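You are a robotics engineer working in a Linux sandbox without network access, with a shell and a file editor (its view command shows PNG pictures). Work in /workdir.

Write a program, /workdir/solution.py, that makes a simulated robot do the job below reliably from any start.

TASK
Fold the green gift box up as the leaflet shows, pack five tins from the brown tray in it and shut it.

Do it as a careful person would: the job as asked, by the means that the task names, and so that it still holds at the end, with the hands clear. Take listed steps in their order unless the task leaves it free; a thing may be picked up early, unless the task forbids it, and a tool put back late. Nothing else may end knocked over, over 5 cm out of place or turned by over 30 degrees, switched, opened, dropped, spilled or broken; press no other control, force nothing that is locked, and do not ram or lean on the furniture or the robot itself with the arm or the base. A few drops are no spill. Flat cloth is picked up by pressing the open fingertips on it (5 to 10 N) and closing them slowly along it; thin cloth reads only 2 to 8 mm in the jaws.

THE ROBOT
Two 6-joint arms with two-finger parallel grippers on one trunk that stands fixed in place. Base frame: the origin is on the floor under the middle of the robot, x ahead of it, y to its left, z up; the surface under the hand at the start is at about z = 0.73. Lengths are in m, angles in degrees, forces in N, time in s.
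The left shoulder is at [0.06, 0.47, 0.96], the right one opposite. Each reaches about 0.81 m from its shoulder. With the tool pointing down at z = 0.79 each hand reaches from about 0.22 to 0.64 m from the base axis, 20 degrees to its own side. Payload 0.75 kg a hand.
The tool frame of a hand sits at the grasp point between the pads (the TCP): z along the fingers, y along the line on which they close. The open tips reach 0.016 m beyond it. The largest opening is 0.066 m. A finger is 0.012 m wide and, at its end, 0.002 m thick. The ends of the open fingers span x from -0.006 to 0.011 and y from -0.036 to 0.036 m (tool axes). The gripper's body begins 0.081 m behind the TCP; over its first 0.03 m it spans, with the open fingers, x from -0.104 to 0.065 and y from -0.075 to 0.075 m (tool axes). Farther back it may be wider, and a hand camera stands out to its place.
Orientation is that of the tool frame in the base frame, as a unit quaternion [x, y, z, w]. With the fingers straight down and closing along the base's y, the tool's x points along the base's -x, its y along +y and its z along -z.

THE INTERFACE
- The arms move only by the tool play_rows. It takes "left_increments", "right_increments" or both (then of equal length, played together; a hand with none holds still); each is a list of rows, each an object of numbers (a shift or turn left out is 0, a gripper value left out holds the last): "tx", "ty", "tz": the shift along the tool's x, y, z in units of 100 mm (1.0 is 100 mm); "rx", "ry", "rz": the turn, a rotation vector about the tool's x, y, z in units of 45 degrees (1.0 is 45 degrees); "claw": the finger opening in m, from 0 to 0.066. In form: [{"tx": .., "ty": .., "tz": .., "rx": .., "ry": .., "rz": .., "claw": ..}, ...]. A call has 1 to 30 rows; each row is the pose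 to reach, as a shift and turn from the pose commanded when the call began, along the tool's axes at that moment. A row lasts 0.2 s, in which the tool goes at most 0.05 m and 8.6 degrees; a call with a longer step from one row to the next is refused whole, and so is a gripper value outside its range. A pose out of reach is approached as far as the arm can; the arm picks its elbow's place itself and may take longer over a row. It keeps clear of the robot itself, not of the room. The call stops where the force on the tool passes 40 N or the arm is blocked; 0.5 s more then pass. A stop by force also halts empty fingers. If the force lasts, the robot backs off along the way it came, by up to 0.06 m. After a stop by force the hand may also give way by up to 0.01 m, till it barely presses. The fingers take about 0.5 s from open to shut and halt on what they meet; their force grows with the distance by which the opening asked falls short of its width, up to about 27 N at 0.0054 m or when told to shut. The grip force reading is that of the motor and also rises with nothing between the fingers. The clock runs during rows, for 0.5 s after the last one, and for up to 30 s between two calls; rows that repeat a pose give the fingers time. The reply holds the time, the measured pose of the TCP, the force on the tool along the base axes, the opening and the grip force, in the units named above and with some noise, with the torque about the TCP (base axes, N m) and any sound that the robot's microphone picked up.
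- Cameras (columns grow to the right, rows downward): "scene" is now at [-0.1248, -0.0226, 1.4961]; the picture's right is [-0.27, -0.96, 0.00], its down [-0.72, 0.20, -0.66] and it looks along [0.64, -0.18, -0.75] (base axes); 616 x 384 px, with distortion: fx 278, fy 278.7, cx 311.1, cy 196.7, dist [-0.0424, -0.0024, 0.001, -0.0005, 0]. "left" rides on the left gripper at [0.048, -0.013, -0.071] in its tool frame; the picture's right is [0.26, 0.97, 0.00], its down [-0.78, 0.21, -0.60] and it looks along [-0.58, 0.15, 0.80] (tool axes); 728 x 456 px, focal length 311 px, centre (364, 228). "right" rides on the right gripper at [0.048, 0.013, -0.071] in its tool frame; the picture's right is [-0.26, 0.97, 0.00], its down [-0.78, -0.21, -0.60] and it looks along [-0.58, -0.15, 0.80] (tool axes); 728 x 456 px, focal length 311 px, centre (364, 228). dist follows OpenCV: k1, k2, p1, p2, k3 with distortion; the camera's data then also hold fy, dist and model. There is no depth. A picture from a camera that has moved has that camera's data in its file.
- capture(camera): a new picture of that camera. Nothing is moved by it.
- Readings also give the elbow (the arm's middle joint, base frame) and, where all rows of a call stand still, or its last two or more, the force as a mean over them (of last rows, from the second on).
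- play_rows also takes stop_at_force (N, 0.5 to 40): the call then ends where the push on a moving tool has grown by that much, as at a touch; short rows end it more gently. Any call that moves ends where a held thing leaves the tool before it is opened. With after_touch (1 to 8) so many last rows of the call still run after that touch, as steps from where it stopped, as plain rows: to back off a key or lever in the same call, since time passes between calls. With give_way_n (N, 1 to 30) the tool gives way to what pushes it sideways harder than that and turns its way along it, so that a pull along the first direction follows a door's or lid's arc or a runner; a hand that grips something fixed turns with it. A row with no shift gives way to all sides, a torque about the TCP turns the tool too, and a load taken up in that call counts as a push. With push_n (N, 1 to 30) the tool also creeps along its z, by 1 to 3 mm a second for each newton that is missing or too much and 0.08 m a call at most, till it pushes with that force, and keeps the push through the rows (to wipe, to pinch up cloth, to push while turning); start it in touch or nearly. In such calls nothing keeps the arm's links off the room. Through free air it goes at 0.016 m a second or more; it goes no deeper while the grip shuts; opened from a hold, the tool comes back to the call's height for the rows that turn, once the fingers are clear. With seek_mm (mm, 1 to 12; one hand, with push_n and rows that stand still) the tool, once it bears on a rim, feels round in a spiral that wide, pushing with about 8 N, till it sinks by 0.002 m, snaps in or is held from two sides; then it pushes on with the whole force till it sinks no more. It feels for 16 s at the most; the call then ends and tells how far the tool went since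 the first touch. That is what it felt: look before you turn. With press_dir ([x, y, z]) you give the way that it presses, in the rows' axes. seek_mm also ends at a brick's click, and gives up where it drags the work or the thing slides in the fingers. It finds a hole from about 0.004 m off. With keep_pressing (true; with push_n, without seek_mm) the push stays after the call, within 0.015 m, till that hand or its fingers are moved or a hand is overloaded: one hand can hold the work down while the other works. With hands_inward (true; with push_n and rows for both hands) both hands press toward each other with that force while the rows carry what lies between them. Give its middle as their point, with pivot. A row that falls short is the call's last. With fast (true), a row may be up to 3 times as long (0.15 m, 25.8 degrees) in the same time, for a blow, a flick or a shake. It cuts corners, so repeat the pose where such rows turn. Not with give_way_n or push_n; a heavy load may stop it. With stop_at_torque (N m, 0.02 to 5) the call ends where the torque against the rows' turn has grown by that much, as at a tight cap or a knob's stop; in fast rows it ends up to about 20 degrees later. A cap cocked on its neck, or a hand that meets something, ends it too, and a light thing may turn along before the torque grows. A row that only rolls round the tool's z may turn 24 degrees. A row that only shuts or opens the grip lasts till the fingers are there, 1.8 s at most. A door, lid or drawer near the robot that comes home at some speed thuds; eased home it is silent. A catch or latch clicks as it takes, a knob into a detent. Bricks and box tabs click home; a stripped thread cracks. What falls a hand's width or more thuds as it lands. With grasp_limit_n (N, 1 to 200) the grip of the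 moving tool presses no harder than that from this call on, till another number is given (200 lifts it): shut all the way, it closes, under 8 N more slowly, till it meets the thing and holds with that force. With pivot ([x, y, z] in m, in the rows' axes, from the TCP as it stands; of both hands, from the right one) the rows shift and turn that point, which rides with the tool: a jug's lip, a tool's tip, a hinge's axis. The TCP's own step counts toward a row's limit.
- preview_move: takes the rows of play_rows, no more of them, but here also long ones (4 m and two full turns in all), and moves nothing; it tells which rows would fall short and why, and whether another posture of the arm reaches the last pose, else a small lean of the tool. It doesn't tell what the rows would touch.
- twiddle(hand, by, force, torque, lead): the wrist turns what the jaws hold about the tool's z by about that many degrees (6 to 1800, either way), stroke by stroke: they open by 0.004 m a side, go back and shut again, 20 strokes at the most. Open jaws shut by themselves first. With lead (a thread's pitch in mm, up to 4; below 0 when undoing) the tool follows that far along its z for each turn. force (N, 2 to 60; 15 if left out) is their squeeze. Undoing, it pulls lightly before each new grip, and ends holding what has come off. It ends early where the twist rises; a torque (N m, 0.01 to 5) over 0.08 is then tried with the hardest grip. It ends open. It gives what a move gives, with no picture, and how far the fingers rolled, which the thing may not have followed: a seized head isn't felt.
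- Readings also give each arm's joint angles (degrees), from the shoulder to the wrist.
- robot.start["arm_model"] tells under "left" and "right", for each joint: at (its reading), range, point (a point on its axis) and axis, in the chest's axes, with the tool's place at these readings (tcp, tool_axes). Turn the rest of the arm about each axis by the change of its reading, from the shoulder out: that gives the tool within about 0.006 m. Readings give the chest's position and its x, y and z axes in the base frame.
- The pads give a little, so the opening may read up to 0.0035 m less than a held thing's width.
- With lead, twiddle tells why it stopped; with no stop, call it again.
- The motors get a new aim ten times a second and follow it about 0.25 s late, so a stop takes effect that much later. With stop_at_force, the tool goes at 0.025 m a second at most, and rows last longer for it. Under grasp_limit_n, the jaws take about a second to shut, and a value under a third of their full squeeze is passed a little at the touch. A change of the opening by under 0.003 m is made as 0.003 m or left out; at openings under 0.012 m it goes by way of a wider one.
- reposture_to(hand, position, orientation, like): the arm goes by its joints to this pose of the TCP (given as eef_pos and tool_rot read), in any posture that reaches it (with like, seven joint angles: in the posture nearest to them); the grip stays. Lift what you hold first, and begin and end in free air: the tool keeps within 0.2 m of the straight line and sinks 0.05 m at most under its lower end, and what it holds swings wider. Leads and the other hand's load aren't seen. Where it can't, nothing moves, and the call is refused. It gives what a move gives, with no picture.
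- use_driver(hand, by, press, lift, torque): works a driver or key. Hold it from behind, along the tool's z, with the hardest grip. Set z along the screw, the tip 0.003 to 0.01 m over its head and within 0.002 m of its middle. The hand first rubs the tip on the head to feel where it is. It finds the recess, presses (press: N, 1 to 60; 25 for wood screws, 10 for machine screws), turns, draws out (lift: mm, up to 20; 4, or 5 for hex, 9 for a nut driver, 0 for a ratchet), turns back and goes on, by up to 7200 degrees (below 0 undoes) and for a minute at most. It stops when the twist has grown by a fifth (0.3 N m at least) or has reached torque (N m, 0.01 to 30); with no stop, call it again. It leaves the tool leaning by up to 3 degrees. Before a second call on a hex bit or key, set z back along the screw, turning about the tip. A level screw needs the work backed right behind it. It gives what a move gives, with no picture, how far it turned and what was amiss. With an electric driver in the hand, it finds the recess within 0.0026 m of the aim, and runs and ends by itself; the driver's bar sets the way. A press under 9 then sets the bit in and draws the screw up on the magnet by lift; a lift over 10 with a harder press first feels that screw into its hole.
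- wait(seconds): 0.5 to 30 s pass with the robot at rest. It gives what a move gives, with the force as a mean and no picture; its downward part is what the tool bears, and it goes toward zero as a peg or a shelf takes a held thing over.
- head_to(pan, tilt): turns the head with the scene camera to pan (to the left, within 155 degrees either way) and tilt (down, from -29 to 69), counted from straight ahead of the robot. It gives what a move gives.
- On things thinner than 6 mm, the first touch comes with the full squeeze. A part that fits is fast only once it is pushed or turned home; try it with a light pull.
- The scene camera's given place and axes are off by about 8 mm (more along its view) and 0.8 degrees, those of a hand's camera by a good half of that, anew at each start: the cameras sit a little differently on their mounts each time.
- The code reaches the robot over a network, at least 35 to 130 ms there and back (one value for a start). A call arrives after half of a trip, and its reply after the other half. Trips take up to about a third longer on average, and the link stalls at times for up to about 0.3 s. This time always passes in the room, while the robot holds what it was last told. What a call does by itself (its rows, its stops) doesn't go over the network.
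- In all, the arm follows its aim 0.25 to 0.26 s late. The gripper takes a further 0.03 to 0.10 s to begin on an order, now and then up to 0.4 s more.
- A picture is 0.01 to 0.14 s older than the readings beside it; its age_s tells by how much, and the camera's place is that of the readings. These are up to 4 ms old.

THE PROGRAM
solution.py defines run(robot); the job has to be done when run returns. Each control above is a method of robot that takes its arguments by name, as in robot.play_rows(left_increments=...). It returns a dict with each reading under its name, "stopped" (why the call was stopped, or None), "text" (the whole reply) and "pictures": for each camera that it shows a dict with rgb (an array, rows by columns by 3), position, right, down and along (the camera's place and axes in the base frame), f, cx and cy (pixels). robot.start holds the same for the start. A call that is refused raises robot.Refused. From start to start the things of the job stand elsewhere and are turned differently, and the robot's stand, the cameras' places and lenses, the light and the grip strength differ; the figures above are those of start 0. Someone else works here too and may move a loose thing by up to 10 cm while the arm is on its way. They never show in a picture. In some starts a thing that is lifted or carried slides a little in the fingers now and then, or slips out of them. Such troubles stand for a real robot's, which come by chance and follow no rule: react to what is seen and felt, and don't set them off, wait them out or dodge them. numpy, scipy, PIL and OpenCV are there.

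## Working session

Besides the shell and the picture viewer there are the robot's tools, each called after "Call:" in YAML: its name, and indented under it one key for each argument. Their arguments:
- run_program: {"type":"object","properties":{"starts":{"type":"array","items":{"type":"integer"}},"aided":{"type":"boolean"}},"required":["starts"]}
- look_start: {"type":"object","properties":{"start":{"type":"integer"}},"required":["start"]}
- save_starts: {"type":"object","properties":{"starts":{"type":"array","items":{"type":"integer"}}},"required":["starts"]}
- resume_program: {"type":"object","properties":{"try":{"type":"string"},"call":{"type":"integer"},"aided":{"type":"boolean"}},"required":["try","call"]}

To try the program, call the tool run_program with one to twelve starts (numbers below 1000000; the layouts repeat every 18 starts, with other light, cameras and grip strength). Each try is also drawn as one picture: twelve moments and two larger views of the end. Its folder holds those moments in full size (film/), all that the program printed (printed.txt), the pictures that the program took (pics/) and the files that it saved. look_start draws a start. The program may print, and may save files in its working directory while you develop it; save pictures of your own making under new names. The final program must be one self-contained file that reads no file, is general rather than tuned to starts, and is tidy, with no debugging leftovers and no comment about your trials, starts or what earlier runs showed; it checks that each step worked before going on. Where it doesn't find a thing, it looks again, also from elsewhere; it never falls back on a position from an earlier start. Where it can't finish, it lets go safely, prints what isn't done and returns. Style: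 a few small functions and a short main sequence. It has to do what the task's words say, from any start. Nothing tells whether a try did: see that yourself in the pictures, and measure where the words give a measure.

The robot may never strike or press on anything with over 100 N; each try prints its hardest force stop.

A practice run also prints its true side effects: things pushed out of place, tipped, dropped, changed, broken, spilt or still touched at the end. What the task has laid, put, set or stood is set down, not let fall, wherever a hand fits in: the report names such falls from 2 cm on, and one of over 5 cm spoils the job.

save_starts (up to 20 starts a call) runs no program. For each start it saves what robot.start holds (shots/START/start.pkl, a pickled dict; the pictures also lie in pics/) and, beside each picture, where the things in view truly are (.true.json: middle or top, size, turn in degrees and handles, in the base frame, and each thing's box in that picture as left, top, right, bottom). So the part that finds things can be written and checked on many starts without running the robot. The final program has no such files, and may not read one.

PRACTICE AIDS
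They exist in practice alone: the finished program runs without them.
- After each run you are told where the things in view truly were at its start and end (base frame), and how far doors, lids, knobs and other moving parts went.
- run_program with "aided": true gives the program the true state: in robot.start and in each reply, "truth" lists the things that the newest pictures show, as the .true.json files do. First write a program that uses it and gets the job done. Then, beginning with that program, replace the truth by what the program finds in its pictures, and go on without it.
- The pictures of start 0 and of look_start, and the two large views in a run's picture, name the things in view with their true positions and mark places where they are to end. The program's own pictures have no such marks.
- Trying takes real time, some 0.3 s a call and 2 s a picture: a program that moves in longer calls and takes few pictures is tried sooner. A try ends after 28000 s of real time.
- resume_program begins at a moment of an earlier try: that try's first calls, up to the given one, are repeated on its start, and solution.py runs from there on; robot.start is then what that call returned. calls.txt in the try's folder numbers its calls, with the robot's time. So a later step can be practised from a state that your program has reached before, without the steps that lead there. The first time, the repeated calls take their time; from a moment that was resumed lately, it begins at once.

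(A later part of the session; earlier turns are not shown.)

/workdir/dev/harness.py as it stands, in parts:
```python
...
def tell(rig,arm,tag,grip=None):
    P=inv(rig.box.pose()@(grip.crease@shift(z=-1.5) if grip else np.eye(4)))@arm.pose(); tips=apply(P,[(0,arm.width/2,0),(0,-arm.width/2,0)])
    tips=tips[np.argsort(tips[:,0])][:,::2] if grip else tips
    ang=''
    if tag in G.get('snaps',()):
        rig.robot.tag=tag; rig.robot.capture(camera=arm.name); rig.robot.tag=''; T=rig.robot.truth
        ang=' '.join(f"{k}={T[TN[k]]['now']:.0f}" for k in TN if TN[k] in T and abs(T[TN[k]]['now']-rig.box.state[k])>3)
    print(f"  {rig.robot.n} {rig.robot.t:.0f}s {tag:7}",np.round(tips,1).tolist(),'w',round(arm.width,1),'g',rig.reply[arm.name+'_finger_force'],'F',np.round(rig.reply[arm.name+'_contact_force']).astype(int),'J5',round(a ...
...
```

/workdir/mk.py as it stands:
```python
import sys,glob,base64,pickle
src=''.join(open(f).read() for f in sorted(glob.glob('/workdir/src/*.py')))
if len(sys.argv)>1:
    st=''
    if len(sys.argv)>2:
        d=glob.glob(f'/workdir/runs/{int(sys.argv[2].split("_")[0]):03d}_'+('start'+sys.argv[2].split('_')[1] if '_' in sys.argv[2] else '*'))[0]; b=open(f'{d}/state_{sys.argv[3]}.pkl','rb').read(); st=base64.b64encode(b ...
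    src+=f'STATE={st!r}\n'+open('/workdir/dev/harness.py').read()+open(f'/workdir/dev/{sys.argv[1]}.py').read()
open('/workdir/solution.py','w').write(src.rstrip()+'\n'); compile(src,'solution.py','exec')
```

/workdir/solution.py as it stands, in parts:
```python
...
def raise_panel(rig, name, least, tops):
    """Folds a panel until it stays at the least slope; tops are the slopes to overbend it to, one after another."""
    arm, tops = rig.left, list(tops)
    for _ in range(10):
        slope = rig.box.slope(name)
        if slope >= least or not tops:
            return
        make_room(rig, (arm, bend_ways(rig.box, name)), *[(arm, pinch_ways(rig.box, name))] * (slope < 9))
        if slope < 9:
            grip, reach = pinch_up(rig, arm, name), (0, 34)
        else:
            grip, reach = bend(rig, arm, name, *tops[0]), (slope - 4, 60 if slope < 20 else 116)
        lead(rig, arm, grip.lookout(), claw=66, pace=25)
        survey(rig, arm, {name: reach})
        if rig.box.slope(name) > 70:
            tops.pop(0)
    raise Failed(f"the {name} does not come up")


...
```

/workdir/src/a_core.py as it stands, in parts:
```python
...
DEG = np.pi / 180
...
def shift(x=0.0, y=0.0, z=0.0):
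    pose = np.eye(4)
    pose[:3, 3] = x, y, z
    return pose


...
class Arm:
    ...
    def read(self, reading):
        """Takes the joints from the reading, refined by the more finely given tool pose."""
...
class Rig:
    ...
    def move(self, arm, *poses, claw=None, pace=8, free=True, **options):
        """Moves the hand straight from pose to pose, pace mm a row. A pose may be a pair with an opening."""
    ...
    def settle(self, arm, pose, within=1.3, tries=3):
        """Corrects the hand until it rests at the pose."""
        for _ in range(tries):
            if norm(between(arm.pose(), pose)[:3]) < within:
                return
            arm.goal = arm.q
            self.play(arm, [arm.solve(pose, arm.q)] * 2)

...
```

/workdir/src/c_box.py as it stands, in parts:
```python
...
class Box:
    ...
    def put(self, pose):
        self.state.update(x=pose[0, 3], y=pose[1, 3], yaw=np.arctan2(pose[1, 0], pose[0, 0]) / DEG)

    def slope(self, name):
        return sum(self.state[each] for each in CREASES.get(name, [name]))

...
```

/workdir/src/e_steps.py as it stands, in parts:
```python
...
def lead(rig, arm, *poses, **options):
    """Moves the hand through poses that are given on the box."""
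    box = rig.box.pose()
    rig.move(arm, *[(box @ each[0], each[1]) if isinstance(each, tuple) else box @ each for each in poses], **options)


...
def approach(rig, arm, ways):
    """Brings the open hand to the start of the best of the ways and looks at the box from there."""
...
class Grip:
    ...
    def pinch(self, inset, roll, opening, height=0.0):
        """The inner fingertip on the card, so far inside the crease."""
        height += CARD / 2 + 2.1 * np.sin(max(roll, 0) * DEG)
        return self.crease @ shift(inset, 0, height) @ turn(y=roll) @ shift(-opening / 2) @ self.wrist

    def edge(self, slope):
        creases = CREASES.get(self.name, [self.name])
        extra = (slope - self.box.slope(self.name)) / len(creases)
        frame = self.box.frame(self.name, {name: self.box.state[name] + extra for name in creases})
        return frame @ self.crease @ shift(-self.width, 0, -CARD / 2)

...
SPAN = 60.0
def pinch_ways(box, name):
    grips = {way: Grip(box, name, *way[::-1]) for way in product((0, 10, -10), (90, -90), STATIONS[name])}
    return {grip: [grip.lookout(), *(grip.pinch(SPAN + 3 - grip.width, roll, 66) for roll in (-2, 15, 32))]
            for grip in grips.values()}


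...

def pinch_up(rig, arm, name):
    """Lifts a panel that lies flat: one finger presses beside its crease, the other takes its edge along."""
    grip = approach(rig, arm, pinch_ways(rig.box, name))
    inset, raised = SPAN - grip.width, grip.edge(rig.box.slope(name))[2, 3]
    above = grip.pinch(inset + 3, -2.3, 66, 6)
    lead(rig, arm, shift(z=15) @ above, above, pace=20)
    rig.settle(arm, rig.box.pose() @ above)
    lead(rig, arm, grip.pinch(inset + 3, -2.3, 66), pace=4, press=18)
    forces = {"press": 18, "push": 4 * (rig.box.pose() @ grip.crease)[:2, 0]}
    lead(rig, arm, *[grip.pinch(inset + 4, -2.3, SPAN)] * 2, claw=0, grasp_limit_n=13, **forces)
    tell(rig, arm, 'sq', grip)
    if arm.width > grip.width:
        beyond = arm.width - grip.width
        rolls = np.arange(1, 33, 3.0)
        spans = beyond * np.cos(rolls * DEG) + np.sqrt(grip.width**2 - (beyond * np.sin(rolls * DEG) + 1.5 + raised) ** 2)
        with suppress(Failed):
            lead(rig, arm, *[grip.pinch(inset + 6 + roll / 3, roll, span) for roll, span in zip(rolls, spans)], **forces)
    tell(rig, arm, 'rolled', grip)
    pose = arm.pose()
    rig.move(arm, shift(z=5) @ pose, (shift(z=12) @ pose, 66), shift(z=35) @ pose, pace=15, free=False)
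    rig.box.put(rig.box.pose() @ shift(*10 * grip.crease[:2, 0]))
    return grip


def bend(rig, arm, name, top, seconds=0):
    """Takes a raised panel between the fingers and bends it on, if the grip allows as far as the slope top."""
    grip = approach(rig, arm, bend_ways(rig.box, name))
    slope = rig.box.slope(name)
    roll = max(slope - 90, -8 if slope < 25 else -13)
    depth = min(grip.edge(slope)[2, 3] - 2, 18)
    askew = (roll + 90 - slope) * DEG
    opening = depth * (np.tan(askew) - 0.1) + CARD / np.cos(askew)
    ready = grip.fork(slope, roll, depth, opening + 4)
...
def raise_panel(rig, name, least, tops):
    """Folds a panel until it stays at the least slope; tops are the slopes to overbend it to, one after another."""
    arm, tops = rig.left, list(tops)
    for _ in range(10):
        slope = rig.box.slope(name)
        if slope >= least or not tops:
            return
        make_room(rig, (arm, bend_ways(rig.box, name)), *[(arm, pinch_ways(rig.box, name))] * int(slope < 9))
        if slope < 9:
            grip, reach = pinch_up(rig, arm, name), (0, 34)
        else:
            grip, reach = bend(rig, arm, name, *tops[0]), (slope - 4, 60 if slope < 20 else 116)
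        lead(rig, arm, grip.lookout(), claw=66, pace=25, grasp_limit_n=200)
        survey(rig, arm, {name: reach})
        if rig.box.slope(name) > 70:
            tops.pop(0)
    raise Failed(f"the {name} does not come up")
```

View /workdir/start0/pics/000_scene.png

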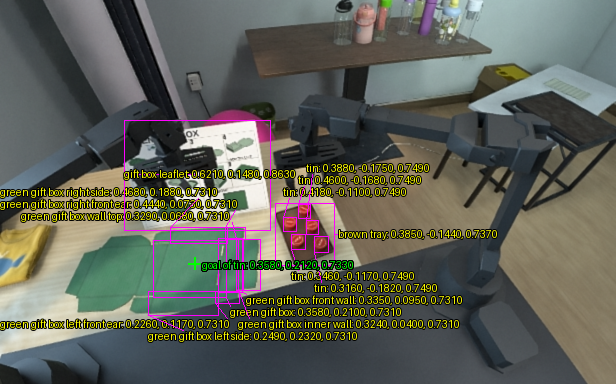

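```bash
cd /workdir && for r in 017 018 021 023 024; do echo == $r; sed 's/ *$//' runs/${r}_start15/printed.txt | grep -v '^----' | cut -c1-200 | head -40; done; cat dev/x6.py dev/x7.py
```

```text
== 017
     right [ 11.  -63.6   6.6] z [ -0.  71. -71.] w 50.0 F [3.0, 2.9, 22.2] grip 0.1 q [-122  -27   98] dq [-0.2 -0.1  0.2  0.  -0.2 -0.3]
67       est [387.4 155.   -3.5]  383
  113.0 sq       tips [[-48.6, 0.5], [11.3, 2.7]] w 59.9 grip 8.8 F [-6.3, 6.2, 19.2] T [-0.23, -0.73] ang 0.2 [0.392, 0.157, 0.731] 0
  115.0 r0       tips [[-46.4, 15.3], [11.2, 2.9]] w 59.0 grip 6.2 F [-12.5, 11.5, 23.5] T [-0.23, -0.87] ang 17.7 [0.392, 0.157, 0.731] 0
  117.1 r1       tips [[-37.4, 31.9], [11.7, 3.4]] w 56.8 grip 6.4 F [-16.0, 14.1, 30.6] T [-0.01, -0.51] ang 39.5 [0.392, 0.157, 0.731] 0
Traceback (most recent call last):
  File "solution.py", line 624, in run
    try: experiment(rig)
         ~~~~~~~~~~^^^^^
  File "solution.py", line 679, in experiment
    fold(rig,box,'near side',45,49.5,11,90,0,((60,0),(90,0),(90,20),(120,0),(140,0),(140,20)))
    ~~~~^^^^^^^^^^^^^^^^^^^^^^^^^^^^^^^^^^^^^^^^^^^^^^^^^^^^^^^^^^^^^^^^^^^^^^^^^^^^^^^^^^^^^^
  File "solution.py", line 663, in fold
    rig.move(L,(pinch(a+4,25,64,3),64),(pinch(5,5,66,15),66),hook(14,-15,10,-8,50),free=False); see('',box,(),('left','right')); H=crease(box,name,al); tell('o1')
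    ~~~~~~~~^^^^^^^^^^^^^^^^^^^^^^^^^^^^^^^^^^^^^^^^^^^^^^^^^^^^^^^^^^^^^^^^^^^^^^^^^^^^^^^^^^
  File "solution.py", line 244, in move
    self.play(arm, path, claws, free, **options)
    ~~~~~~~~~^^^^^^^^^^^^^^^^^^^^^^^^^^^^^^^^^^^
  File "solution.py", line 610, in _traced
    try: _play(self,arm,path,claws,free,**o)
         ~~~~~^^^^^^^^^^^^^^^^^^^^^^^^^^^^^^
  File "solution.py", line 226, in play
    raise Failed(f"the {arm.name} arm was stopped: {self.reply['stopped']}")
<run_path>.Failed: the left arm was stopped: stopped in row 2 (left hand): the force on the tool passed its limit at 49 N (the readings are from after the stop); the commanded pose is now the measured

                                                                                                                                                                                                        
== 018
     right [ 11.  -63.6   6.6] z [ -0.  71. -71.] w 50.0 F [3.0, 2.9, 22.2] grip 0.1 q [-122  -27   98] dq [-0.2 -0.1  0.2  0.  -0.2 -0.3]
67       est [387.4 155.   -3.5]  381
  114.4 sq       tips [[-48.6, 0.7], [10.3, 2.6]] w 59.0 grip 4.6 F [-6.0, 8.5, 20.6] T [-0.19, -0.79] ang 0.2 [0.392, 0.157, 0.731] 0
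  116.2 r0       tips [[-46.5, 14.9], [10.4, 2.9]] w 58.2 grip 2.9 F [-11.0, 8.7, 18.4] T [-0.19, -0.86] ang 16.8 [0.392, 0.157, 0.731] 0
  118.3 r1       tips [[-38.1, 31.3], [10.5, 3.5]] w 56.0 grip 3.3 F [-15.3, 11.9, 26.7] T [-0.15, -0.53] ang 37.9 [0.392, 0.157, 0.731] 0
84       est [388.2 153.3  -3.5] near side=0/14(35) 308
  120.9 o1       tips [[-52.9, 7.0], [-4.4, 19.7]] w 50.2 grip 0.0 F [2.6, -5.0, -0.4] T [0.16, 0.05] ang 13.6 [0.392, 0.157, 0.731] 0
  124.1 h60      tips [[-34.2, 28.9], [17.1, 32.8]] w 51.5 grip 4.1 F [-14.0, 11.0, 3.4] T [-0.01, -0.04] ang 45.3 [0.392, 0.157, 0.731] 0
MARK h60 call 87 t 124.1
  126.4 b60      tips [[-35.9, 28.5], [29.9, 33.5]] w 66.0 grip 0.3 F [-15.4, 9.4, 6.0] T [-0.08, 0.15] ang 37.9 [0.394, 0.156, 0.731] 0
  128.6 rel      tips [[-43.7, 12.2], [22.1, 18.1]] w 66.0 grip 0.0 F [-2.0, -1.4, 5.5] T [0.17, 0.29] ang 17.1 [0.395, 0.156, 0.731] 0
  131.0 b90      tips [[-8.6, 36.6], [57.2, 41.9]] w 66.0 grip 0.1 F [-12.9, 8.6, 4.9] T [-0.07, 0.07] ang 64.1 [0.404, 0.153, 0.731] 0
  133.2 rel      tips [[-38.4, 15.0], [27.2, 21.6]] w 66.0 grip 0.0 F [2.4, -2.0, 3.0] T [0.15, 0.13] ang 30.2 [0.404, 0.153, 0.731] 0
  135.5 b90      tips [[1.0, 39.0], [66.7, 45.3]] w 66.0 grip 0.0 F [-5.5, 7.0, 2.2] T [-0.14, -0.1] ang 30.2 [0.404, 0.153, 0.731] 0
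  156.1 held     tips [[1.0, 39.0], [66.7, 45.3]] w 66.0 grip 0.1 F [-2.0, 2.1, 2.0] T [-0.03, -0.03] ang 30.2 [0.404, 0.153, 0.731] 0
  158.3 rel      tips [[-39.0, 14.2], [26.7, 20.6]] w 66.0 grip 0.0 F [1.6, -1.0, 3.8] T [0.16, 0.17] ang 30.2 [0.404, 0.153, 0.731] 0
  162.0 b120     tips [[19.6, 31.9], [83.5, 15.4]] w 66.0 grip 0.1 F [-7.8, 5.9, 2.5] T [-0.01, -0.17] ang 30.2 [0.404, 0.153, 0.731] 0
  165.6 rel      tips [[-38.7, 14.0], [26.9, 20.5]] w 66.0 grip 0.1 F [0.8, -1.3, 3.9] T [0.16, 0.12] ang 28.0 [0.404, 0.153, 0.731] 0
  169.3 b140     tips [[31.8, 33.4], [86.9, 3.3]] w 62.8 grip 0.0 F [-15.6, 12.1, 26.3] T [0.02, -0.44] ang 30.2 [0.404, 0.153, 0.731] 0
  173.0 rel      tips [[-39.2, 14.6], [26.5, 21.3]] w 66.0 grip 0.0 F [1.8, -1.5, 3.3] T [0.21, 0.12] ang 29.2 [0.404, 0.153, 0.731] 0
  176.7 b140     tips [[31.9, 33.5], [87.0, 3.3]] w 62.8 grip 0.1 F [-15.5, 12.3, 26.2] T [0.04, -0.53] ang 29.3 [0.404, 0.153, 0.731] 0
  197.3 held     tips [[31.9, 33.5], [87.0, 3.3]] w 62.8 grip 0.1 F [-9.5, 7.4, 26.4] T [0.14, -0.26] ang 29.3 [0.404, 0.152, 0.731] 0
  201.0 rel      tips [[-39.1, 13.8], [26.6, 20.2]] w 66.0 grip 0.1 F [1.7, -2.1, 4.4] T [0.18, 0.15] ang 29.3 [0.404, 0.152, 0.731] 0
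  221.7 later    tips [[-39.1, 13.8], [26.6, 20.2]] w 66.0 grip 0.1 F [1.7, -2.1, 4.4] T [0.18, 0.15] ang 29.3 [0.404, 0.153, 0.731] 0
                                                                                                                                                                                                        
== 021
  135.6 rest     tips [[-3.8, 88.0], [-52.3, 75.3]] phi -15 w 50.2 grip 0.1 F [-3.0, 6.4, 1.3] T [-0.08, -0.09] ang 19.5 [0.392, 0.155, 0.732] 0
93       est [388.  153.3  -4.4] near side=20/20(91) 561
   fork 14.161255901033549 36.43170313541479 32.284435601847655
  141.6 in       tips [[-4.3, 10.3], [-46.1, 4.4]] phi -8 w 42.2 grip 0.1 F [-0.4, 0.1, 3.4] T [0.05, -0.05] ang 19.5 [0.392, 0.155, 0.732] 0
  143.9 sq       tips [[-14.2, 11.5], [-36.3, 8.4]] phi -8 w 22.3 grip 30.7 F [-0.3, 1.0, 13.6] T [0.25, -0.41] ang 22.9 [0.399, 0.154, 0.731] 0
   in wall [-26.6  -2.4  -2. ]
  148.2 b70      tips [[3.3, 30.1], [-9.4, 40.0]] phi 38 w 16.1 grip 31.5 F [-5.1, 6.9, 21.9] T [-0.18, -0.54] ang 77.7 [0.4, 0.152, 0.731] 0
  150.7 back     tips [[-6.1, 32.4], [-15.4, 33.7]] phi 8 w 9.4 grip 31.3 F [2.7, 1.7, 17.6] T [0.34, -0.13] ang 62.9 [0.4, 0.152, 0.731] 0
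MARK b70_0 call 107 t 153.9
  153.9 rest     tips [[27.2, 79.1], [-31.7, 87.3]] phi 8 w 59.5 grip 0.0 F [-0.5, 0.6, -6.8] T [-0.21, -0.09] ang 39.6 [0.401, 0.152, 0.732] 0
110       est [396.8 149.5  -3.1] near side=40/40(105) 455
   fork 22 29.987020509660645 18.39663562446081
  160.1 in       tips [[-7.0, 18.5], [-34.8, 12.1]] phi -13 w 28.6 grip 0.2 F [0.9, -0.6, 4.0] T [0.22, 0.04] ang 39.6 [0.401, 0.152, 0.732] 0
  162.5 sq       tips [[-6.4, 24.4], [-9.9, 23.5]] phi -14 w 3.6 grip 30.9 F [4.2, 2.7, 20.0] T [0.27, -0.56] ang 66.2 [0.403, 0.152, 0.731] 0
   in wall [-23.9  -0.2   1.6]
  165.9 b90      tips [[4.4, 26.0], [2.5, 26.3]] phi 9 w 1.9 grip 30.7 F [-5.1, 6.8, 6.7] T [-0.45, -0.39] ang 97.6 [0.401, 0.151, 0.732] 0
  168.4 back     tips [[-7.8, 26.9], [-9.5, 26.2]] phi -20 w 1.9 grip 31.7 F [4.7, -8.4, -3.8] T [0.43, -0.04] ang 69.1 [0.4, 0.15, 0.733] 1
MARK b90_0 call 124 t 171.7
  171.7 rest     tips [[4.4, 85.4], [-51.4, 64.6]] phi -21 w 59.6 grip 0.1 F [4.8, -7.8, -6.2] T [-0.2, -0.04] ang 48.9 [0.4, 0.15, 0.732] 0
127       est [396.5 146.5  -2.4] near side=49/49(103) 532
   fork 22 26.54157417215462 12.947777379404055
  175.6 in       tips [[-7.8, 22.4], [-29.8, 17.3]] phi -13 w 22.6 grip 0.1 F [-4.2, 6.1, 4.1] T [0.17, 0.06] ang 48.9 [0.4, 0.15, 0.732] 0
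  177.9 sq       tips [[-8.7, 25.8], [-11.4, 25.1]] phi -14 w 2.8 grip 31.1 F [4.3, 0.0, 14.4] T [0.3, -0.31] ang 69.6 [0.4, 0.15, 0.731] 0
   in wall [-26.   -0.9  -1.1]
  181.2 b90      tips [[-0.9, 26.9], [-2.8, 27.1]] phi 6 w 1.9 grip 31.0 F [-5.2, 5.7, 4.3] T [-0.25, -0.38] ang 95.3 [0.396, 0.15, 0.731] 0
  183.6 back     tips [[-11.7, 25.7], [-13.4, 25.0]] phi -23 w 1.9 grip 31.1 F [0.1, -0.1, 6.2] T [0.32, -0.08] ang 66.4 [0.397, 0.147, 0.732] 0
MARK b90_0 call 139 t 186.8
  186.8 rest     tips [[-1.8, 84.5], [-56.8, 60.7]] phi -23 w 59.9 grip 0.1 F [3.5, -6.7, -5.9] T [-0.2, 0.02] ang 50.7 [0.397, 0.147, 0.732] 0
142       est [392.8 144.4  -2. ] near side=52/51(102) 532
   fork 22 26.02294109738425 12.019474791915847
  190.4 in       tips [[-6.5, 24.1], [-27.8, 19.2]] phi -13 w 21.8 grip 0.0 F [-4.1, 5.3, 4.5] T [0.21, 0.07] ang 50.7 [0.397, 0.147, 0.732] 0
  192.2 sq       tips [[-6.9, 26.3], [-9.2, 25.8]] phi -14 w 2.4 grip 30.5 F [4.2, 0.0, 14.0] T [0.28, -0.27] ang 71.3 [0.397, 0.148, 0.731] 0
   in wall [-25.8  -0.4   0.2]
  194.4 b90      tips [[1.6, 27.6], [-0.3, 27.8]] phi 5 w 1.9 grip 30.5 F [-5.1, 6.6, 5.9] T [-0.13, -0.28] ang 93.9 [0.395, 0.147, 0.731] 0
  220.1 held     tips [[1.6, 27.6], [-0.3, 27.8]] phi 5 w 1.9 grip 30.1 F [-2.7, 3.8, 6.7] T [-0.02, -0.17] ang 94.4 [0.396, 0.147, 0.731] 0
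  222.6 back     tips [[-11.7, 27.7], [-13.4, 26.9]] phi -25 w 1.9 grip 30.5 F [0.9, -1.8, 2.8] T [0.01, 0.05] ang 64.8 [0.395, 0.145, 0.734] 1
MARK b90_25 call 156 t 225.9
  225.9 rest     tips [[-3.9, 88.6], [-58.1, 63.9]] phi -25 w 59.6 grip 0.1 F [2.5, -6.9, -5.8] T [-0.16, -0.01] ang 53.5 [0.395, 0.145, 0.732] 0
159       est [390.9 142.7  -1.7] near side=54/54(104) 538
   fork 22 25.29414141415817 10.637195561314453
== 023
 choose left 2  room 7.0 [-0. 63. 62.]
 67 see [388.  155.4  -3.3] true (array([392., 157.]), -4.0)
  73 116s sq      [[-47.5, 0.2], [16.0, 2.9]] w 63.5 g 8.8 F [16 -4 16] J5 61
  75 119s rolled  [[-7.3, 22.7], [25.7, 3.6]] w 38.2 g 0.1 F [ 3  0 14] J5 21 far side=8
 78 see [378.7 154.7  -2.4] true (array([382., 157.]), -3.0) far side=8/8
 choose left 2  room 7.0 [-0. 62. 60.]
  84 130s sq      [[-45.4, 0.3], [16.9, 3.1]] w 62.4 g 5.8 F [16 -4 14] J5 59
  86 133s rolled  [[-19.7, 32.4], [28.8, 3.6]] w 56.4 g 8.3 F [ 7 -1 18] J5 22 far side=49
)
  File "solution.py", line 889, in pinch_up
    lead(rig, arm, grip.pinch(inset + 3, 28, 57, 5), (grip.pinch(inset + 3, 22, 64, 10), 66), grip.pinch(inset + 3, 15, 66, 40),
         pace=15, free=False, grasp_limit_n=200)
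  File "solution.py", line 756, in lead
    rig.move(arm, *[(box @ each[0], each[1]) if isinstance(each, tuple) else box @ each for each in poses], **options)
  File "solution.py", line 258, in move
    self.play(arm, path, claws, free, **options)
  File "solution.py", line 1010, in _traced
    try: _play(self,arm,path,claws,free,**o)
  File "solution.py", line 240, in play
    raise Failed(f"the {arm.name} arm was stopped: {self.reply['stopped'] or 'out of reach'}")
<run_path>.Failed: the left arm was stopped: stopped in row 2 (left hand): the force on the tool passed its limit at 40 N (the readings are from after the stop); the commanded pose is now the measured
                                                                                                                                                                                                        
== 024
 choose left 2  room 7.0 [-0. 63. 62.]
 67 see [388.1 155.4  -3.3] true (array([392., 157.]), -4.0)
  73 116s sq      [[-46.5, 0.2], [16.0, 2.9]] w 62.6 g 12.0 F [15 -5 16] J5 60
  75 120s rolled  [[18.1, 3.5], [18.1, 3.5]] w 0.0 g 24.5 F [1 0 5] J5 21
 78 see [360.6 155.3  -2.8] true (array([365., 157.]), -3.0) far side=1/0
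 choose left 14  room 9.0 [ 9. 69. 52.]
  84 130s sq      [[-46.9, 1.1], [15.8, 3.6]] w 62.8 g 10.5 F [15 -5 14] J5 64
  86 133s rolled  [[8.7, 11.3], [20.4, 4.8]] w 13.4 g 0.1 F [ 5 -2  3] J5 34
 89 see [343.5 154.3  -2.6] true (array([347., 157.]), -3.0) far side=1/0
 choose left 0  room 10.0 [-0. 63. 52.]
 91 see [343.4 154.6  -2.6] true (array([347., 157.]), -3.0)
  97 145s sq      [[-43.6, 0.3], [17.6, 3.0]] w 61.3 g 10.2 F [13 -5 14] J5 58
  99 148s rolled  [[5.3, 12.2], [19.9, 4.0]] w 16.7 g 0.1 F [ 4 -2  6] J5 27
 102 see [319.  157.2  -3.6] true (array([322., 160.]), -4.0) far side=0/0
 choose left 0  room 12.0 [-0. 60. 51.]
  106 157s sq      [[-45.7, 0.2], [16.2, 2.9]] w 62.0 g 12.0 F [12 -4 15] J5 55
  108 160s rolled  [[14.1, 8.2], [21.6, 4.0]] w 8.6 g 0.1 F [ 2 -2  5] J5 26
 111 see [292.5 160.4  -4.8] true (array([296., 163.]), -5.0) far side=1/0
 choose left 14  room 17.0 [ 9. 64. 48.]
 113 see [292.3 159.8  -4.9] true (array([296., 163.]), -5.0)
  117 170s sq      [[-47.4, 1.0], [13.9, 3.6]] w 61.3 g 10.9 F [11 -2 14] J5 56
  119 173s rolled  [[18.4, 7.5], [18.6, 7.4]] w 0.2 g 0.1 F [ 1 -2  1] J5 33
 122 see [269.7 159.3  -4.8] true (array([273., 162.]), -5.0) far side=0/0
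 choose left 14  room 19.0 [ 9. 63. 45.]
  125 181s sq      [[-45.6, 1.3], [13.6, 3.9]] w 59.3 g 7.2 F [12 -4 15] J5 53
  127 184s rolled  [[11.0, 9.9], [20.3, 4.8]] w 10.6 g 0.0 F [ 4 -4  1] J5 34
 130 see [246.7 160.   -4.2] true (array([250., 163.]), -5.0) far side=0/0
 choose left 14  room 21.0 [ 8. 62. 42.]
  136 194s sq      [[-45.8, 1.1], [14.8, 3.8]] w 60.6 g 7.6 F [ 6  0 17] J5 51
  138 197s rolled  [[7.8, 13.1], [23.0, 4.7]] w 17.4 g 0.0 F [ 2 -1  4] J5 34
 141 see [221.7 159.5  -3.7] true (array([225., 163.]), -4.0) far side=1/0
SLIDE [221.7 159.5  -3.7] -> [265. 160.  -3.]
 choose left 16 (0, 20, 0, 20) room 23.0 [-16.  67. -39.]
 143 see [220.9 159.4  -3.8] true (array([225., 163.]), -4.0)
 148 see [264.1 160.6  -2.3] true (array([267., 164.]), -3.0)
 choose left 14  room 21.0 [ 8. 62. 42.]
 150 see [263.4 160.3  -2.2] true (array([267., 164.]), -3.0)
  153 220s sq      [[-44.7, 1.1], [14.7, 3.7]] w 59.4 g 8.5 F [ 9 -2 14] J5 52
  155 224s rolled  [[17.9, 7.0], [17.9, 7.0]] w 0.0 g 24.3 F [1 0 4] J5 35
 158 see [246.9 159.7  -1.8] true (array([250., 163.]), -2.0) far side=1/0
def fold(rig,box,name,al,W,a,yaw,side,bends,P=19):
        L=rig.left; H=None
        def pinch(a,phi,w,z=0): return H@shift(a,0,1.5+z+2.1*np.sin(max(phi,0)*DEG))@turn(y=phi)@shift(-w/2)@turn(x=side)@turn(z=yaw)@turn(y=180)
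        def hook(th,phi,h,pre,w): return (H@turn(y=th)@shift(-W+pre,0,-1.5)@turn(y=phi-th)@shift(w/2,0,-h)@turn(z=yaw)@turn(y=180),w)
        def tell(tag):
            rig.robot.tag=tag; rig.robot.capture(camera='right'); T=rig.robot.truth; P=inv(H)@L.pose(); tips=apply(P,[(0,L.width/2,0),(0,-L.width/2,0)])+[0,0,1.5]
            print(f"  {rig.robot.t} {tag:8}",'tips',np.round(tips[:,::2],1).tolist(),'w',round(L.width,1),'grip',rig.reply['left_finger_force'],'F',rig.reply['left_contact_force'],'T',rig.reply['left_torque'][:2],'ang',T[TN[name]]['now'],T['box']['centre'],T['box']['tilt'])
            return T[TN[name]]['now']
        def span(a,phi,h): return a*np.cos(phi*DEG)+np.sqrt(W*W-(a*np.sin(phi*DEG)+1.5+h)**2)-h/10
        lean=-2.3; a0=a+(66-a-W)/2
        H=crease(box,name,al); rig.swing(L,pinch(a0,lean,66,150),claw=66); rig.move(L,pinch(a0,lean,66,70),pace=20); see('',box,(),('left','right')); H=crease(box,name,al)
        rig.move(L,pinch(a0,lean,66,6)); rig.settle(L,pinch(a0,lean,66,6))
        rig.move(L,pinch(a0,lean,66),pace=4,press=P)
        rig.move(L,pinch(a+3,lean,a+W),claw=a+W-3,press=P); tell('sq')
        b=L.width-W
        rig.move(L,*[pinch(a+5,phi,span(b,phi,0)) for phi in (6,12)],pace=4,press=P); tell('r0')
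        rig.move(L,*[pinch(a+5,phi,span(b,phi,0)) for phi in (22,30)],claw=L.claw-3,pace=4,press=P)
        if tell('r1')<20: rig.move(L,pinch(a0,lean,66,70),claw=66); return
        rig.move(L,pinch(a,28,57,4),(pinch(a,22,64,6),64),(pinch(5,5,66,15),66),hook(14,-15,10,-8,50),free=False); see('',box,(),('left','right')); H=crease(box,name,al); tell('o1')
        rig.move(L,*[hook(th,-15+(th-14)/5,10,pre,50) for th,pre in((14,5),(30,7),(45,6),(60,4))],pace=5,free=False); tell('h60')
        mark('h60')
        last=60
        for th,hold in bends:
            arc=[hook(t,max(-6,(t-100)*0.7),12,2,10) if t>85 else hook(t,-6,12,2,50) for t in np.linspace(last,th,8)]
            arc=[hook(t,max(-6,(t-100)*0.7),12,2,66) for t in np.linspace(last,th,8)]
            rig.move(L,*arc,free=False); tell(f'b{th}')
            if hold: rig.reply=rig.robot.wait(seconds=hold); tell('held')
            last=30
            rig.move(L,*[hook(t,max(-6,(t-100)*0.7),12,2,66) for t in np.linspace(th,last,8)],free=False); tell('rel')
        rig.robot.wait(seconds=20); tell('later')
def experiment(rig):
    box=G['box']=Box(G['place']); L,R=rig.arms
    hold=lambda z: box.pose()@hand(10,-62,z,90,0,-45)
    rig.move(R,hold(80),hold(15),claw=50,pace=20); rig.move(R,hold(6.5),press=20); where(R,box.pose())
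    fold(rig,box,'near side',45,49.5,11,90,0,((60,0),(90,0),(90,20),(120,0),(140,0),(140,20)))
def experiment(rig):
    box=G['box']; L,R=rig.arms; name,al,W,yaw='near side',45,49.5,90
    H=crease(box,name,al)
    def tell(tag):
        rig.robot.tag=tag; rig.robot.capture(camera='right'); T=rig.robot.truth; P=inv(H)@L.pose(); tips=apply(P,[(0,L.width/2,0),(0,-L.width/2,0)])+[0,0,1.5]
        print(f"  {rig.robot.t} {tag:8}",'tips',np.round(tips[:,::2],1).tolist(),'phi',round(np.arcsin(-P[0,2])/DEG),'w',round(L.width,1),'grip',rig.reply['left_finger_force'],'F',rig.reply['left_contact_force'],'T',rig.reply['left_torque'][:2],'ang',T[TN[name]]['now'],T['box']['centre'],T['box']['tilt'])
        box.state[name]=T[TN[name]]['now']; return T[TN[name]]['now']
    def at(x,z,phi): return H@shift(x,0,z-1.5)@turn(y=phi)@turn(z=yaw)@turn(y=180)
    def face(th,d,gam=0): return H@turn(y=th)@shift(d-W)@turn(y=gam-90)@turn(z=yaw)@turn(y=180)
    rig.move(L,at(-22,22,-15),at(-30,22,-15),at(-30,70,-15),free=False)
    rig.move(R,shift(z=30)@R.pose(),box.pose()@hand(-70,-170,60,90,0,-55),claw=66,free=False,pace=20)
    yaw=-90; al=0; H=crease(box,name,al); rig.swing(L,at(-30,80,-15))
    def regrip():
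        nonlocal H
        th=tell('rest'); see('',box,(),('left','right'),8); H=crease(box,name,al)
        phi=max(th-90,-8 if th<25 else -13); gam=phi-th+90
        ez=W*np.sin(th*DEG); h=min((ez-2.5)/np.cos(phi*DEG),22); d=(h+3*np.sin(gam*DEG))/np.cos(gam*DEG); w=d*np.sin(gam*DEG)+3*np.cos(gam*DEG)-h/10
        E=H@turn(y=th)@shift(-W,0,-1.5)@turn(y=phi-th)
        P=lambda out,w,up=0: E@shift(h/10-out+w/2,0,up-h)@turn(z=yaw)@turn(y=180)
        print('   fork',h,d,w)
        rig.move(L,P(4,w+10,h+15),claw=w+10); rig.move(L,P(3,w+10,1),pace=5); rig.settle(L,P(3,w+10,1),1.5,2); tell('in')
        rig.move(L,P(0,w),claw=0,free=False); rig.move(L,P(0,w),P(0,w),free=False); tell('sq')
        th=box.state[name]; P=inv(H@turn(y=th))@L.pose(); print('   in wall',P[:3,3]); assert L.width>1
        return P,th
    for top,hold in ((70,0),(90,0),(90,0),(90,25),(110,0),(130,0),(130,25)):
        P,th=regrip()
        rig.move(L,*[H@turn(y=t)@P for t in np.linspace(th,top,6)],pace=5,free=False,press=3); tell(f'b{top}')
        if hold: rig.reply=rig.robot.wait(seconds=hold); tell('held')
        rig.move(L,*[H@turn(y=t)@P for t in np.linspace(top,top-30,3)],pace=6,free=False); tell('back')
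        P=L.pose(); rig.move(L,P@shift(z=-5),claw=60,free=False); rig.move(L,P@shift(z=-50),free=False)
        mark(f'b{top}_{hold}')
    tell('rest')
```

```bash
cd /workdir && cat dev/x1.py; sed 's/ *$//' runs/005_start15/printed.txt | head -20; cat dev/lib.py dev/plan.py tmp/t3.py tmp/mm.py; cat shots/15/pics/000_scene.true.json | head -c 3000
```

```text
def experiment(rig):
    for a in rig.arms: park(rig,a)
    rig.robot.head_to(pan=12,tilt=52)
    place=find_blank(rig); print(place)
    for a in rig.arms[::-1]:
        print(learn_arm(rig,a,place),a.errors/ARM_SPREAD); print((a.lag*100).round().tolist())
        if a.side<0: park(rig,a)
    B=on_table(*place); L,R=rig.arms
    rig.swing(R,B@hand(-60,-150,90,90,0,-55)); rig.move(R,B@hand(-80,-130,50,90,0,-60))
    mark('cal',place=place)
    H=B@shift(-86.5,0,0)
    def pinch(a,phi,w,press=6):
        return (H@shift(a,0,3-press)@turn(y=phi)@shift(-w/2)@turn(z=-90)@turn(y=180),w)
    rig.swing(L,pinch(12,-2.2,66,-60)[0]); rig.move(L,pinch(12,-2.2,66,-6)); where(L,H); rig.settle(L,pinch(12,-2.2,66,-6)[0]); where(L,H)
    for p in (0,3,6,9):
        rig.move(L,pinch(12,-2.2,66,p),pace=3,free=False); where(L,H,f'p{p}')
    snap('down','right','left')
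    rig.move(L,pinch(10,-2.2,59,9),pace=3,free=False); where(L,H); snap('sq','right','left')
    for a,phi,w in ((7.5,10,56),(5,22,53),(3,38,50)):
        rig.move(L,pinch(a,phi,w,9)[0],claw=w,pace=8,free=False); where(L,H); snap(f'r{phi}','right')
    rig.move(L,pinch(3,38,62,9),free=False); where(L,H); snap('open','right','left')
    rig.robot.wait(seconds=5); snap('later','right')
[387.9 155.6  -3.5]
[112, 182, 240, 244, 282, 299, 261, 190, 173, 200] [ 0.1  0.9  0.5  0.8 -0.5 -0.2  0.   0.3 -0.1  0.4  1.2  0.  -0.6 -0.4  0.3 -0.7 -0.1  1.2 -1.4  0.1  0.3 -0.4 -1.4  0.6  0.3  0.2]
[[2.0, 0.0, 14.0, 0.0], [8.0, -11.0, 4.0, 9.0], [27.0, 7.0, 5.0, 4.0], [17.0, -23.0, 19.0, 1.0], [-19.0, -44.0, 24.0, -0.0], [-14.0, 0.0, 20.0, 0.0]]
[112, 221, 179, 229, 132, 136, 148, 156, 135, 222] [ 0.5  0.4  0.3 -0.6 -0.1 -0.9  0.  -0.4  0.   0.4  0.2  0.  -0.5 -0.7 -0.6 -0.5 -0.  -0.3 -0.6  0.5  1.  -0.2 -0.1  0.3  0.4 -0.6]
[[-12.0, 0.0, 14.0, 0.0], [18.0, -5.0, 12.0, 11.0], [-3.0, -6.0, 17.0, 9.0], [68.0, 2.0, 20.0, -3.0], [10.0, 43.0, 25.0, 1.0], [-51.0, 0.0, 16.0, 0.0]]
MARK cal call 61 t 94.8
     left [-19.7  -2.2   7.2] z [   4.    0. -100.] w 66.0 aim- [-3.8  5.8 -4.5] F [0.7, -2.4, 3.9] grip 0.1
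     left [-21.    0.5   8.2] z [   4.    0. -100.] w 66.0 aim- [-0.2  1.  -3.5] F [-4.9, 6.8, 3.3] grip 0.0
    p0 left [-20.1   0.6   1.7] z [   4.    0. -100.] w 66.0 aim- [-0.8 -0.5 -3.1] F [-3.0, 5.3, 3.8] grip 0.1
    p3 left [-19.2  -0.5   1.4] z [   4.   -0. -100.] w 66.0 aim- [-2.8 -0.1 -5.9] F [-2.5, 4.8, 10.2] grip 0.1
    p6 left [-19.1  -0.8   1.4] z [   5.   -0. -100.] w 66.0 aim- [-3.7  1.4 -9.4] F [-6.2, 9.7, 21.7] grip 0.0
    p9 left [-19.   -0.8   1.3] z [   4.   -0. -100.] w 66.0 aim- [ -3.4   0.8 -12.1] F [-8.0, 13.8, 24.8] grip 0.1
75 down [0.392, 0.157, 0.731] -4.0 0
     left [-17.8  -1.8   1.3] z [   5.   -0. -100.] w 61.4 aim- [ -1.2   2.3 -11.7] F [-11.2, 14.0, 23.8] grip 6.5
78 sq [0.392, 0.156, 0.731] -4.0 0
     left [-16.7  -3.2   7.8] z [-16.  -1. -99.] w 57.2 aim- [ -3.5   5.1 -12.2] F [-7.8, 9.0, 21.4] grip 5.0
80 r10 [0.394, 0.156, 0.731] -3.0 0 LS=14
     left [-14.9  -3.2  13.6] z [-36.  -1. -93.] w 56.2 aim- [ -4.7   5.2 -13.1] F [-7.6, 8.5, 22.1] grip 10.5
82 r22 [0.394, 0.156, 0.731] -3.0 0 LS=28
     left [-10.6  -3.5  18.5] z [-60.  -2. -80.] w 48.5 aim- [ -6.1   5.8 -12.9] F [-2.9, 3.7, 19.5] grip 0.1
import glob,pickle,json
exec(''.join(open(f).read() for f in sorted(glob.glob('/workdir/src/*.py'))))
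np.set_printoptions(suppress=True,linewidth=200,precision=1)
def start(s): return pickle.load(open(f'/workdir/shots/{s}/start.pkl','rb'))
def things(s):
    T={}
    for f in glob.glob(f'/workdir/shots/{s}/pics/*.true.json'):
        for t in json.load(open(f))['things']:
            if t['name']=='tin': T.setdefault('tins',set()).add(tuple(t['centre']))
            else: T.setdefault(t['name'],t)
    return T
exec(open('/workdir/dev/lib.py').read())
import time,sys
class Fake: pass
def rigs(which=range(18)):
    R=pickle.load(open('/workdir/tmp/rooms.pkl','rb'))
    for s in which:
        f=Fake(); f.start=start(s); rig=Rig(f); rig.room=object.__new__(Room); rig.room.__dict__.update(R[s][0]); rig.box=Box([0,0,0]); rig.box.state.update(R[s][1])
        if s==8: rig.room.leaflet=on_table(565,130,8)@turn(y=27)
        if s==11: rig.room.leaflet=on_table(635,240,0)@turn(y=27)
        yield s,rig
def room_now(rig,tasks): return min(leeway(rig,a,rig.box.pose()@np.array(list(w.values())))[0].max() for a,w in tasks)
def stage(rig,tag,tasks):
    r0=room_now(rig,tasks); p=best_place(rig,tasks)
    if p is not None: rig.box.put(on_table(*p))
    print(f'| {tag} {r0:.0f}'+(f'>{room_now(rig,tasks):.0f} {p.round().astype(int)}' if p is not None else ''),end=' ')
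exec(open('/workdir/dev/plan.py').read())
for s,rig in rigs():
    t=time.time(); print(s,rig.box.place().astype(int),end=' ')
    for n in ('far side','near side','lining','far wing','near wing','flap'):
        stage(rig,n[0]+n.split()[-1][0],[(rig.left,bend_ways(rig.box,n)),(rig.left,pinch_ways(rig.box,n))]); rig.box.state[n]=90
        if n=='near side': rig.box.state.update({k:80 for k in PANELS if 'ear' in k.split()})
        if n=='lining': rig.box.state.update(front=90,rim=90)
    print(round(time.time()-t))
import sys, numpy as np
from PIL import Image, ImageDraw
# usage: mm.py out cols scale rot files...
out,cols,sc,rot=sys.argv[1],int(sys.argv[2]),float(sys.argv[3]),int(sys.argv[4])
ims=[]
for f in sys.argv[5:]:
    im=Image.open(f).convert('RGB')
    if rot and 'scene' not in f: im=im.rotate(180)
    im=im.resize((int(728*sc),int(456*sc)),Image.LANCZOS)
    ImageDraw.Draw(im).text((3,3),f.split('/')[-1],fill=(255,255,0))
    ims.append(im)
w,h=ims[0].size
M=Image.new('RGB',(w*cols,h*((len(ims)+cols-1)//cols)))
for i,im in enumerate(ims): M.paste(im,(w*(i%cols),h*(i//cols)))
M.save(out)
{"time_s": 0.0, "things": [{"name": "green gift box", "centre": [0.392, 0.157, 0.731], "size": [0.173, 0.183, 0.003], "yaw": -4.0, "tilt": 0, "foot_top_z": [0.73, 0.733], "box": [191, 158, 252, 214]}, {"name": "tin", "centre": [0.371, -0.242, 0.749], "size": [0.042, 0.042, 0.025], "yaw": 58.0, "tilt": 0, "foot_top_z": [0.736, 0.761], "box": [337, 151, 349, 166]}, {"name": "green gift box inside", "top": [0.392, 0.159, 0.733], "size": [0.146, 0.146], "yaw": -4.0}, {"name": "tin", "centre": [0.374, -0.171, 0.749], "size": [0.042, 0.042, 0.025], "yaw": 83.0, "tilt": 0, "foot_top_z": [0.736, 0.761], "box": [315, 156, 328, 170]}, {"name": "tin", "centre": [0.435, -0.209, 0.749], "size":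 [0.042, 0.042, 0.025], "yaw": 33.0, "tilt": 0, "foot_top_z": [0.736, 0.761], "box": [321, 138, 334, 153]}, {"name": "tin", "centre": [0.311, -0.203, 0.749], "size": [0.042, 0.042, 0.025], "yaw": 108.0, "tilt": 0, "foot_top_z": [0.736, 0.761], "box": [330, 168, 344, 184]}, {"name": "tin", "centre": [0.432, -0.281, 0.749], "size": [0.042, 0.042, 0.025], "yaw": 8.0, "tilt": 0, "foot_top_z": [0.736, 0.761], "box": [342, 135, 355, 149]}, {"name": "brown tray", "centre": [0.388, -0.216, 0.737], "size": [0.135, 0.21, 0.014], "yaw": 58.0, "tilt": 0, "foot_top_z": [0.73, 0.744], "box": [305, 130, 360, 189]}, {"name": "green gift box front wall", "centre": [0.383, 0.041, 0.731], "moves": "turns", "axis": [-1.0, 0.07, 0.0], "pivot": [0.385, 0.066, 0.731], "now": -0.0, "shut_open": [90.0, 0.0], "box": [247, 156, 268, 203]}, {"name": "green gift box wall top", "centre": [0.381, 0.012, 0.731], "moves": "turns", "axis": [-1.0, 0.07, 0.0], "pivot": [0.382, 0.016, 0.731], "now": -0.0, "shut_open": [90.0, 0.0], "box": [262, 156, 270, 199]}, {"name": "green gift box left front ear", "centre": [0.272, 0.048, 0.731], "handles": [[0.281, 0.025, 0.731]], "moves": "turns", "axis": [-1.0, 0.07, 0.0], "pivot": [0.273, 0.077, 0.731], "now": -0.0, "shut_open": [90.0, 0.0], "box": [250, 200, 272, 218]}, {"name": "green gift box inner wall", "centre": [0.379, -0.015, 0.731], "handles": [[0.378, -0.032, 0.731]], "moves": "turns", "axis": [-1.0, 0.07, 0.0], "pivot": [0.381, 0.009, 0.731], "now": 0.0, "shut_open": [90.0, 0.0], "box": [264, 154, 286, 199]}, {"name": "green gift box left side", "centre": [0.28, 0.165, 0.731], "moves": "turns", "axis": [0.07, 1.0, 0.0], "pivot": [0.305, 0.163, 0.731], "now": 0.0, "shut_open": [90.0, 0.0], "box": [191, 203, 252, 229]}, {"name": "green gift box right front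 ear", "centre": [0.495, 0.032, 0.731], "handles": [[0.489, 0.01, 0.731]], "moves": "turns", "axis": [-1.0, 0.07, 0.0], "pivot": [0.497, 0.061, 0.731], "now": -0.0, "shut_open": [90.0, 0.0], "box": [245, 146, 264, 157]}, {"name": "green gift box right side", "centre": [0.503, 0.149, 0.731], "moves": "turns", "axis": [-0.07, -1.0, 0.0], "pivot": [0.478, 0.151, 0.731], "now": 0.0, "shut_open": [90.0, 0.0], "box": [193, 147, 246, 167]}, {"name": "green gift box back wall", "centre": [0.4, 0.274, 0.731], "mov
```

```bash
cd /workdir && python3 - <<'E'
import re
s=open('src/e_steps.py').read()
a=s.index('def pinch_up'); b=s.index('def bend(')
s=s[:a]+'''def pinch_up(rig, arm, name):
    """Lifts a panel that lies flat: one finger presses beside its crease, the other takes its edge along."""
    grip = approach(rig, arm, pinch_ways(rig.box, name))
    inset, raised = SPAN - grip.width, grip.edge(rig.box.slope(name))[2, 3]
    above = grip.pinch(inset + 3, -2.3, 66, 6)
    lead(rig, arm, shift(z=15) @ above, above, pace=20)
    rig.settle(arm, rig.box.pose() @ above)
    lead(rig, arm, grip.pinch(inset + 3, -2.3, 66), pace=4, press=20)
    forces = {"press": 20, "push": 3 * (rig.box.pose() @ grip.crease)[:2, 0]}
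    lead(rig, arm, grip.pinch(inset + 3, -2.0, SPAN + 1), claw=SPAN - 0.5, **forces)
    tell(rig, arm, 'sq', grip)
    beyond = arm.width - grip.width
    rolls = np.arange(1, 35, 4.0)
    spans = beyond * np.cos(rolls * DEG) + np.sqrt(grip.width**2 - (beyond * np.sin(rolls * DEG) + 1.5 + raised) ** 2)
    with suppress(Failed):
        lead(rig, arm, *[(grip.pinch(inset + 3, roll, span), SPAN - 3.6 - 3.1 * (roll > 15)) for roll, span in zip(rolls, spans)], **forces)
    tell(rig, arm, 'rolled', grip)
    pose = arm.pose()
    rig.move(arm, shift(z=5) @ pose, (shift(z=12) @ pose, 66), shift(z=35) @ pose, pace=15, free=False)
    rig.box.put(rig.box.pose() @ shift(*4 * grip.crease[:2, 0]))
    return grip


'''+s[b:]
s=s.replace(", pace=25, grasp_limit_n=200)",", pace=25)")
open('src/e_steps.py','w').write(s)
E
python3 mk.py x9 22 room
```

```text
resume 022_start15 65
```

Call:
resume_program:
  try: "022_start15"
  call: 65
  aided: true

```text
start 15: the program ran to its end; ended at 254 s after 118 calls; force stops 0; side effects: none; picture: runs/025_start15/film.png
truly, at the start (base frame, m): green gift box middle [0.392, 0.157, 0.731], turned -4.0 degrees; tin middle [0.371, -0.242, 0.749], turned 58.0 degrees; green gift box inside top [0.392, 0.159, 0.733], turned -4.0 degrees; tin middle [0.374, -0.171, 0.749], turned 83.0 degrees; tin middle [0.435, -0.209, 0.749], turned 33.0 degrees; tin middle [0.311, -0.203, 0.749], turned 108.0 degrees; tin middle [0.432, -0.281, 0.749], turned 8.0 degrees; brown tray middle [0.388, -0.216, 0.737], turned 58.0 degrees; green gift box front wall middle [0.383, 0.041, 0.731], turned to -0.0 degrees (shut 90.0, open 0.0); green gift box wall top middle [0.381, 0.012, 0.731], turned to -0.0 degrees (shut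 90.0, open 0.0); green gift box left front ear middle [0.272, 0.048, 0.731], turned to -0.0 degrees (shut 90.0, open 0.0); green gift box inner wall middle [0.379, -0.015, 0.731], turned to 0.0 degrees (shut 90.0, open 0.0); green gift box left side middle [0.28, 0.165, 0.731], turned to 0.0 degrees (shut 90.0, open 0.0); green gift box right front ear middle [0.495, 0.032, 0.731], turned to -0.0 degrees (shut 90.0, open 0.0); green gift box right side middle [0.503, 0.149, 0.731], turned to 0.0 degrees (shut 90.0, open 0.0); green gift box back wall middle [0.4, 0.274, 0.731], turned to -0.0 degrees (shut 90.0, open 0.0)
truly, at the end (base frame, m): green gift box middle [0.254, 0.116, 0.732], turned 12.0 degrees; tin middle [0.371, -0.242, 0.749], turned 58.0 degrees; green gift box inside top [0.254, 0.117, 0.733], turned 12.0 degrees; tin middle [0.374, -0.171, 0.749], turned 83.0 degrees; tin middle [0.435, -0.209, 0.749], turned 33.0 degrees; tin middle [0.311, -0.203, 0.749], turned 108.0 degrees; tin middle [0.432, -0.281, 0.749], turned 8.0 degrees; green gift box right side middle [0.349, 0.136, 0.754], turned to 63.8 degrees (shut 90.0, open 0.0); green gift box right back ear middle [0.325, 0.25, 0.754], turned to -0.3 degrees (shut 90.0, open 0.0); green gift box right front ear middle [0.374, 0.022, 0.754], turned to -0.0 degrees (shut 90.0, open 0.0); green gift box back wall middle [0.229, 0.23, 0.731], turned to 0.0 degrees (shut 90.0, open 0.0); green gift box right lid wing middle [0.304, 0.364, 0.732], turned to 0.0 degrees (shut 90.0, open 0.0); green gift box front wall middle [0.279, 0.002, 0.732], turned to -0.0 degrees (shut 90.0, open 0.0); green gift box wall top middle [0.285, -0.026, 0.731], turned to 0.0 degrees (shut 90.0, open 0.0);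 green gift box lid middle [0.205, 0.339, 0.731], turned to -0.0 degrees (shut 90.0, open 0.0); green gift box left side middle [0.145, 0.092, 0.732], turned to 0.8 degrees (shut 90.0, open 0.0)
truly, parts that move: green gift box front wall turns from 90 (shut) to 0 (open) degrees: -0 at the start, -0 to 0.4 on the way, -0 at the end; green gift box wall top turns from 90 (shut) to 0 (open) degrees: -0 at the start, -0 to -0 on the way, 0 at the end; green gift box left front ear turns from 90 (shut) to 0 (open) degrees: -0 at the start, -0 to 0.4 on the way, 0.4 at the end; green gift box inner wall turns from 90 (shut) to 0 (open) degrees: 0 at the start, 0 to 0 on the way, 0 at the end; green gift box left side turns from 90 (shut) to 0 (open) degrees: 0 at the start, 0 to 1.3 on the way, 0.8 at the end; green gift box right front ear turns from 90 (shut) to 0 (open) degrees: -0 at the start, -0 to -0 on the way, -0 at the end; green gift box right side turns from 90 (shut) to 0 (open) degrees: 0 at the start, 0 to 128.5 on the way, 63.8 at the end; green gift box back wall turns from 90 (shut) to 0 (open) degrees: -0 at the start, -0.6 to 0.5 on the way, 0 at the end
                                                                                                                                                                                                                                                                                                                                                                                                                                                                                                                                                                                                                                                                                                                                                                                                                                                                                                                                                                                                                                                                                                                                                                                                                                                      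                                                                                                                                                                                                                                                                                                                                                                                                                                                                                                                                                                                                                                                                                                                                                                                                                                                                                                                                                                                                                                                                                                                                                                                                                                                                                                                                            .
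```

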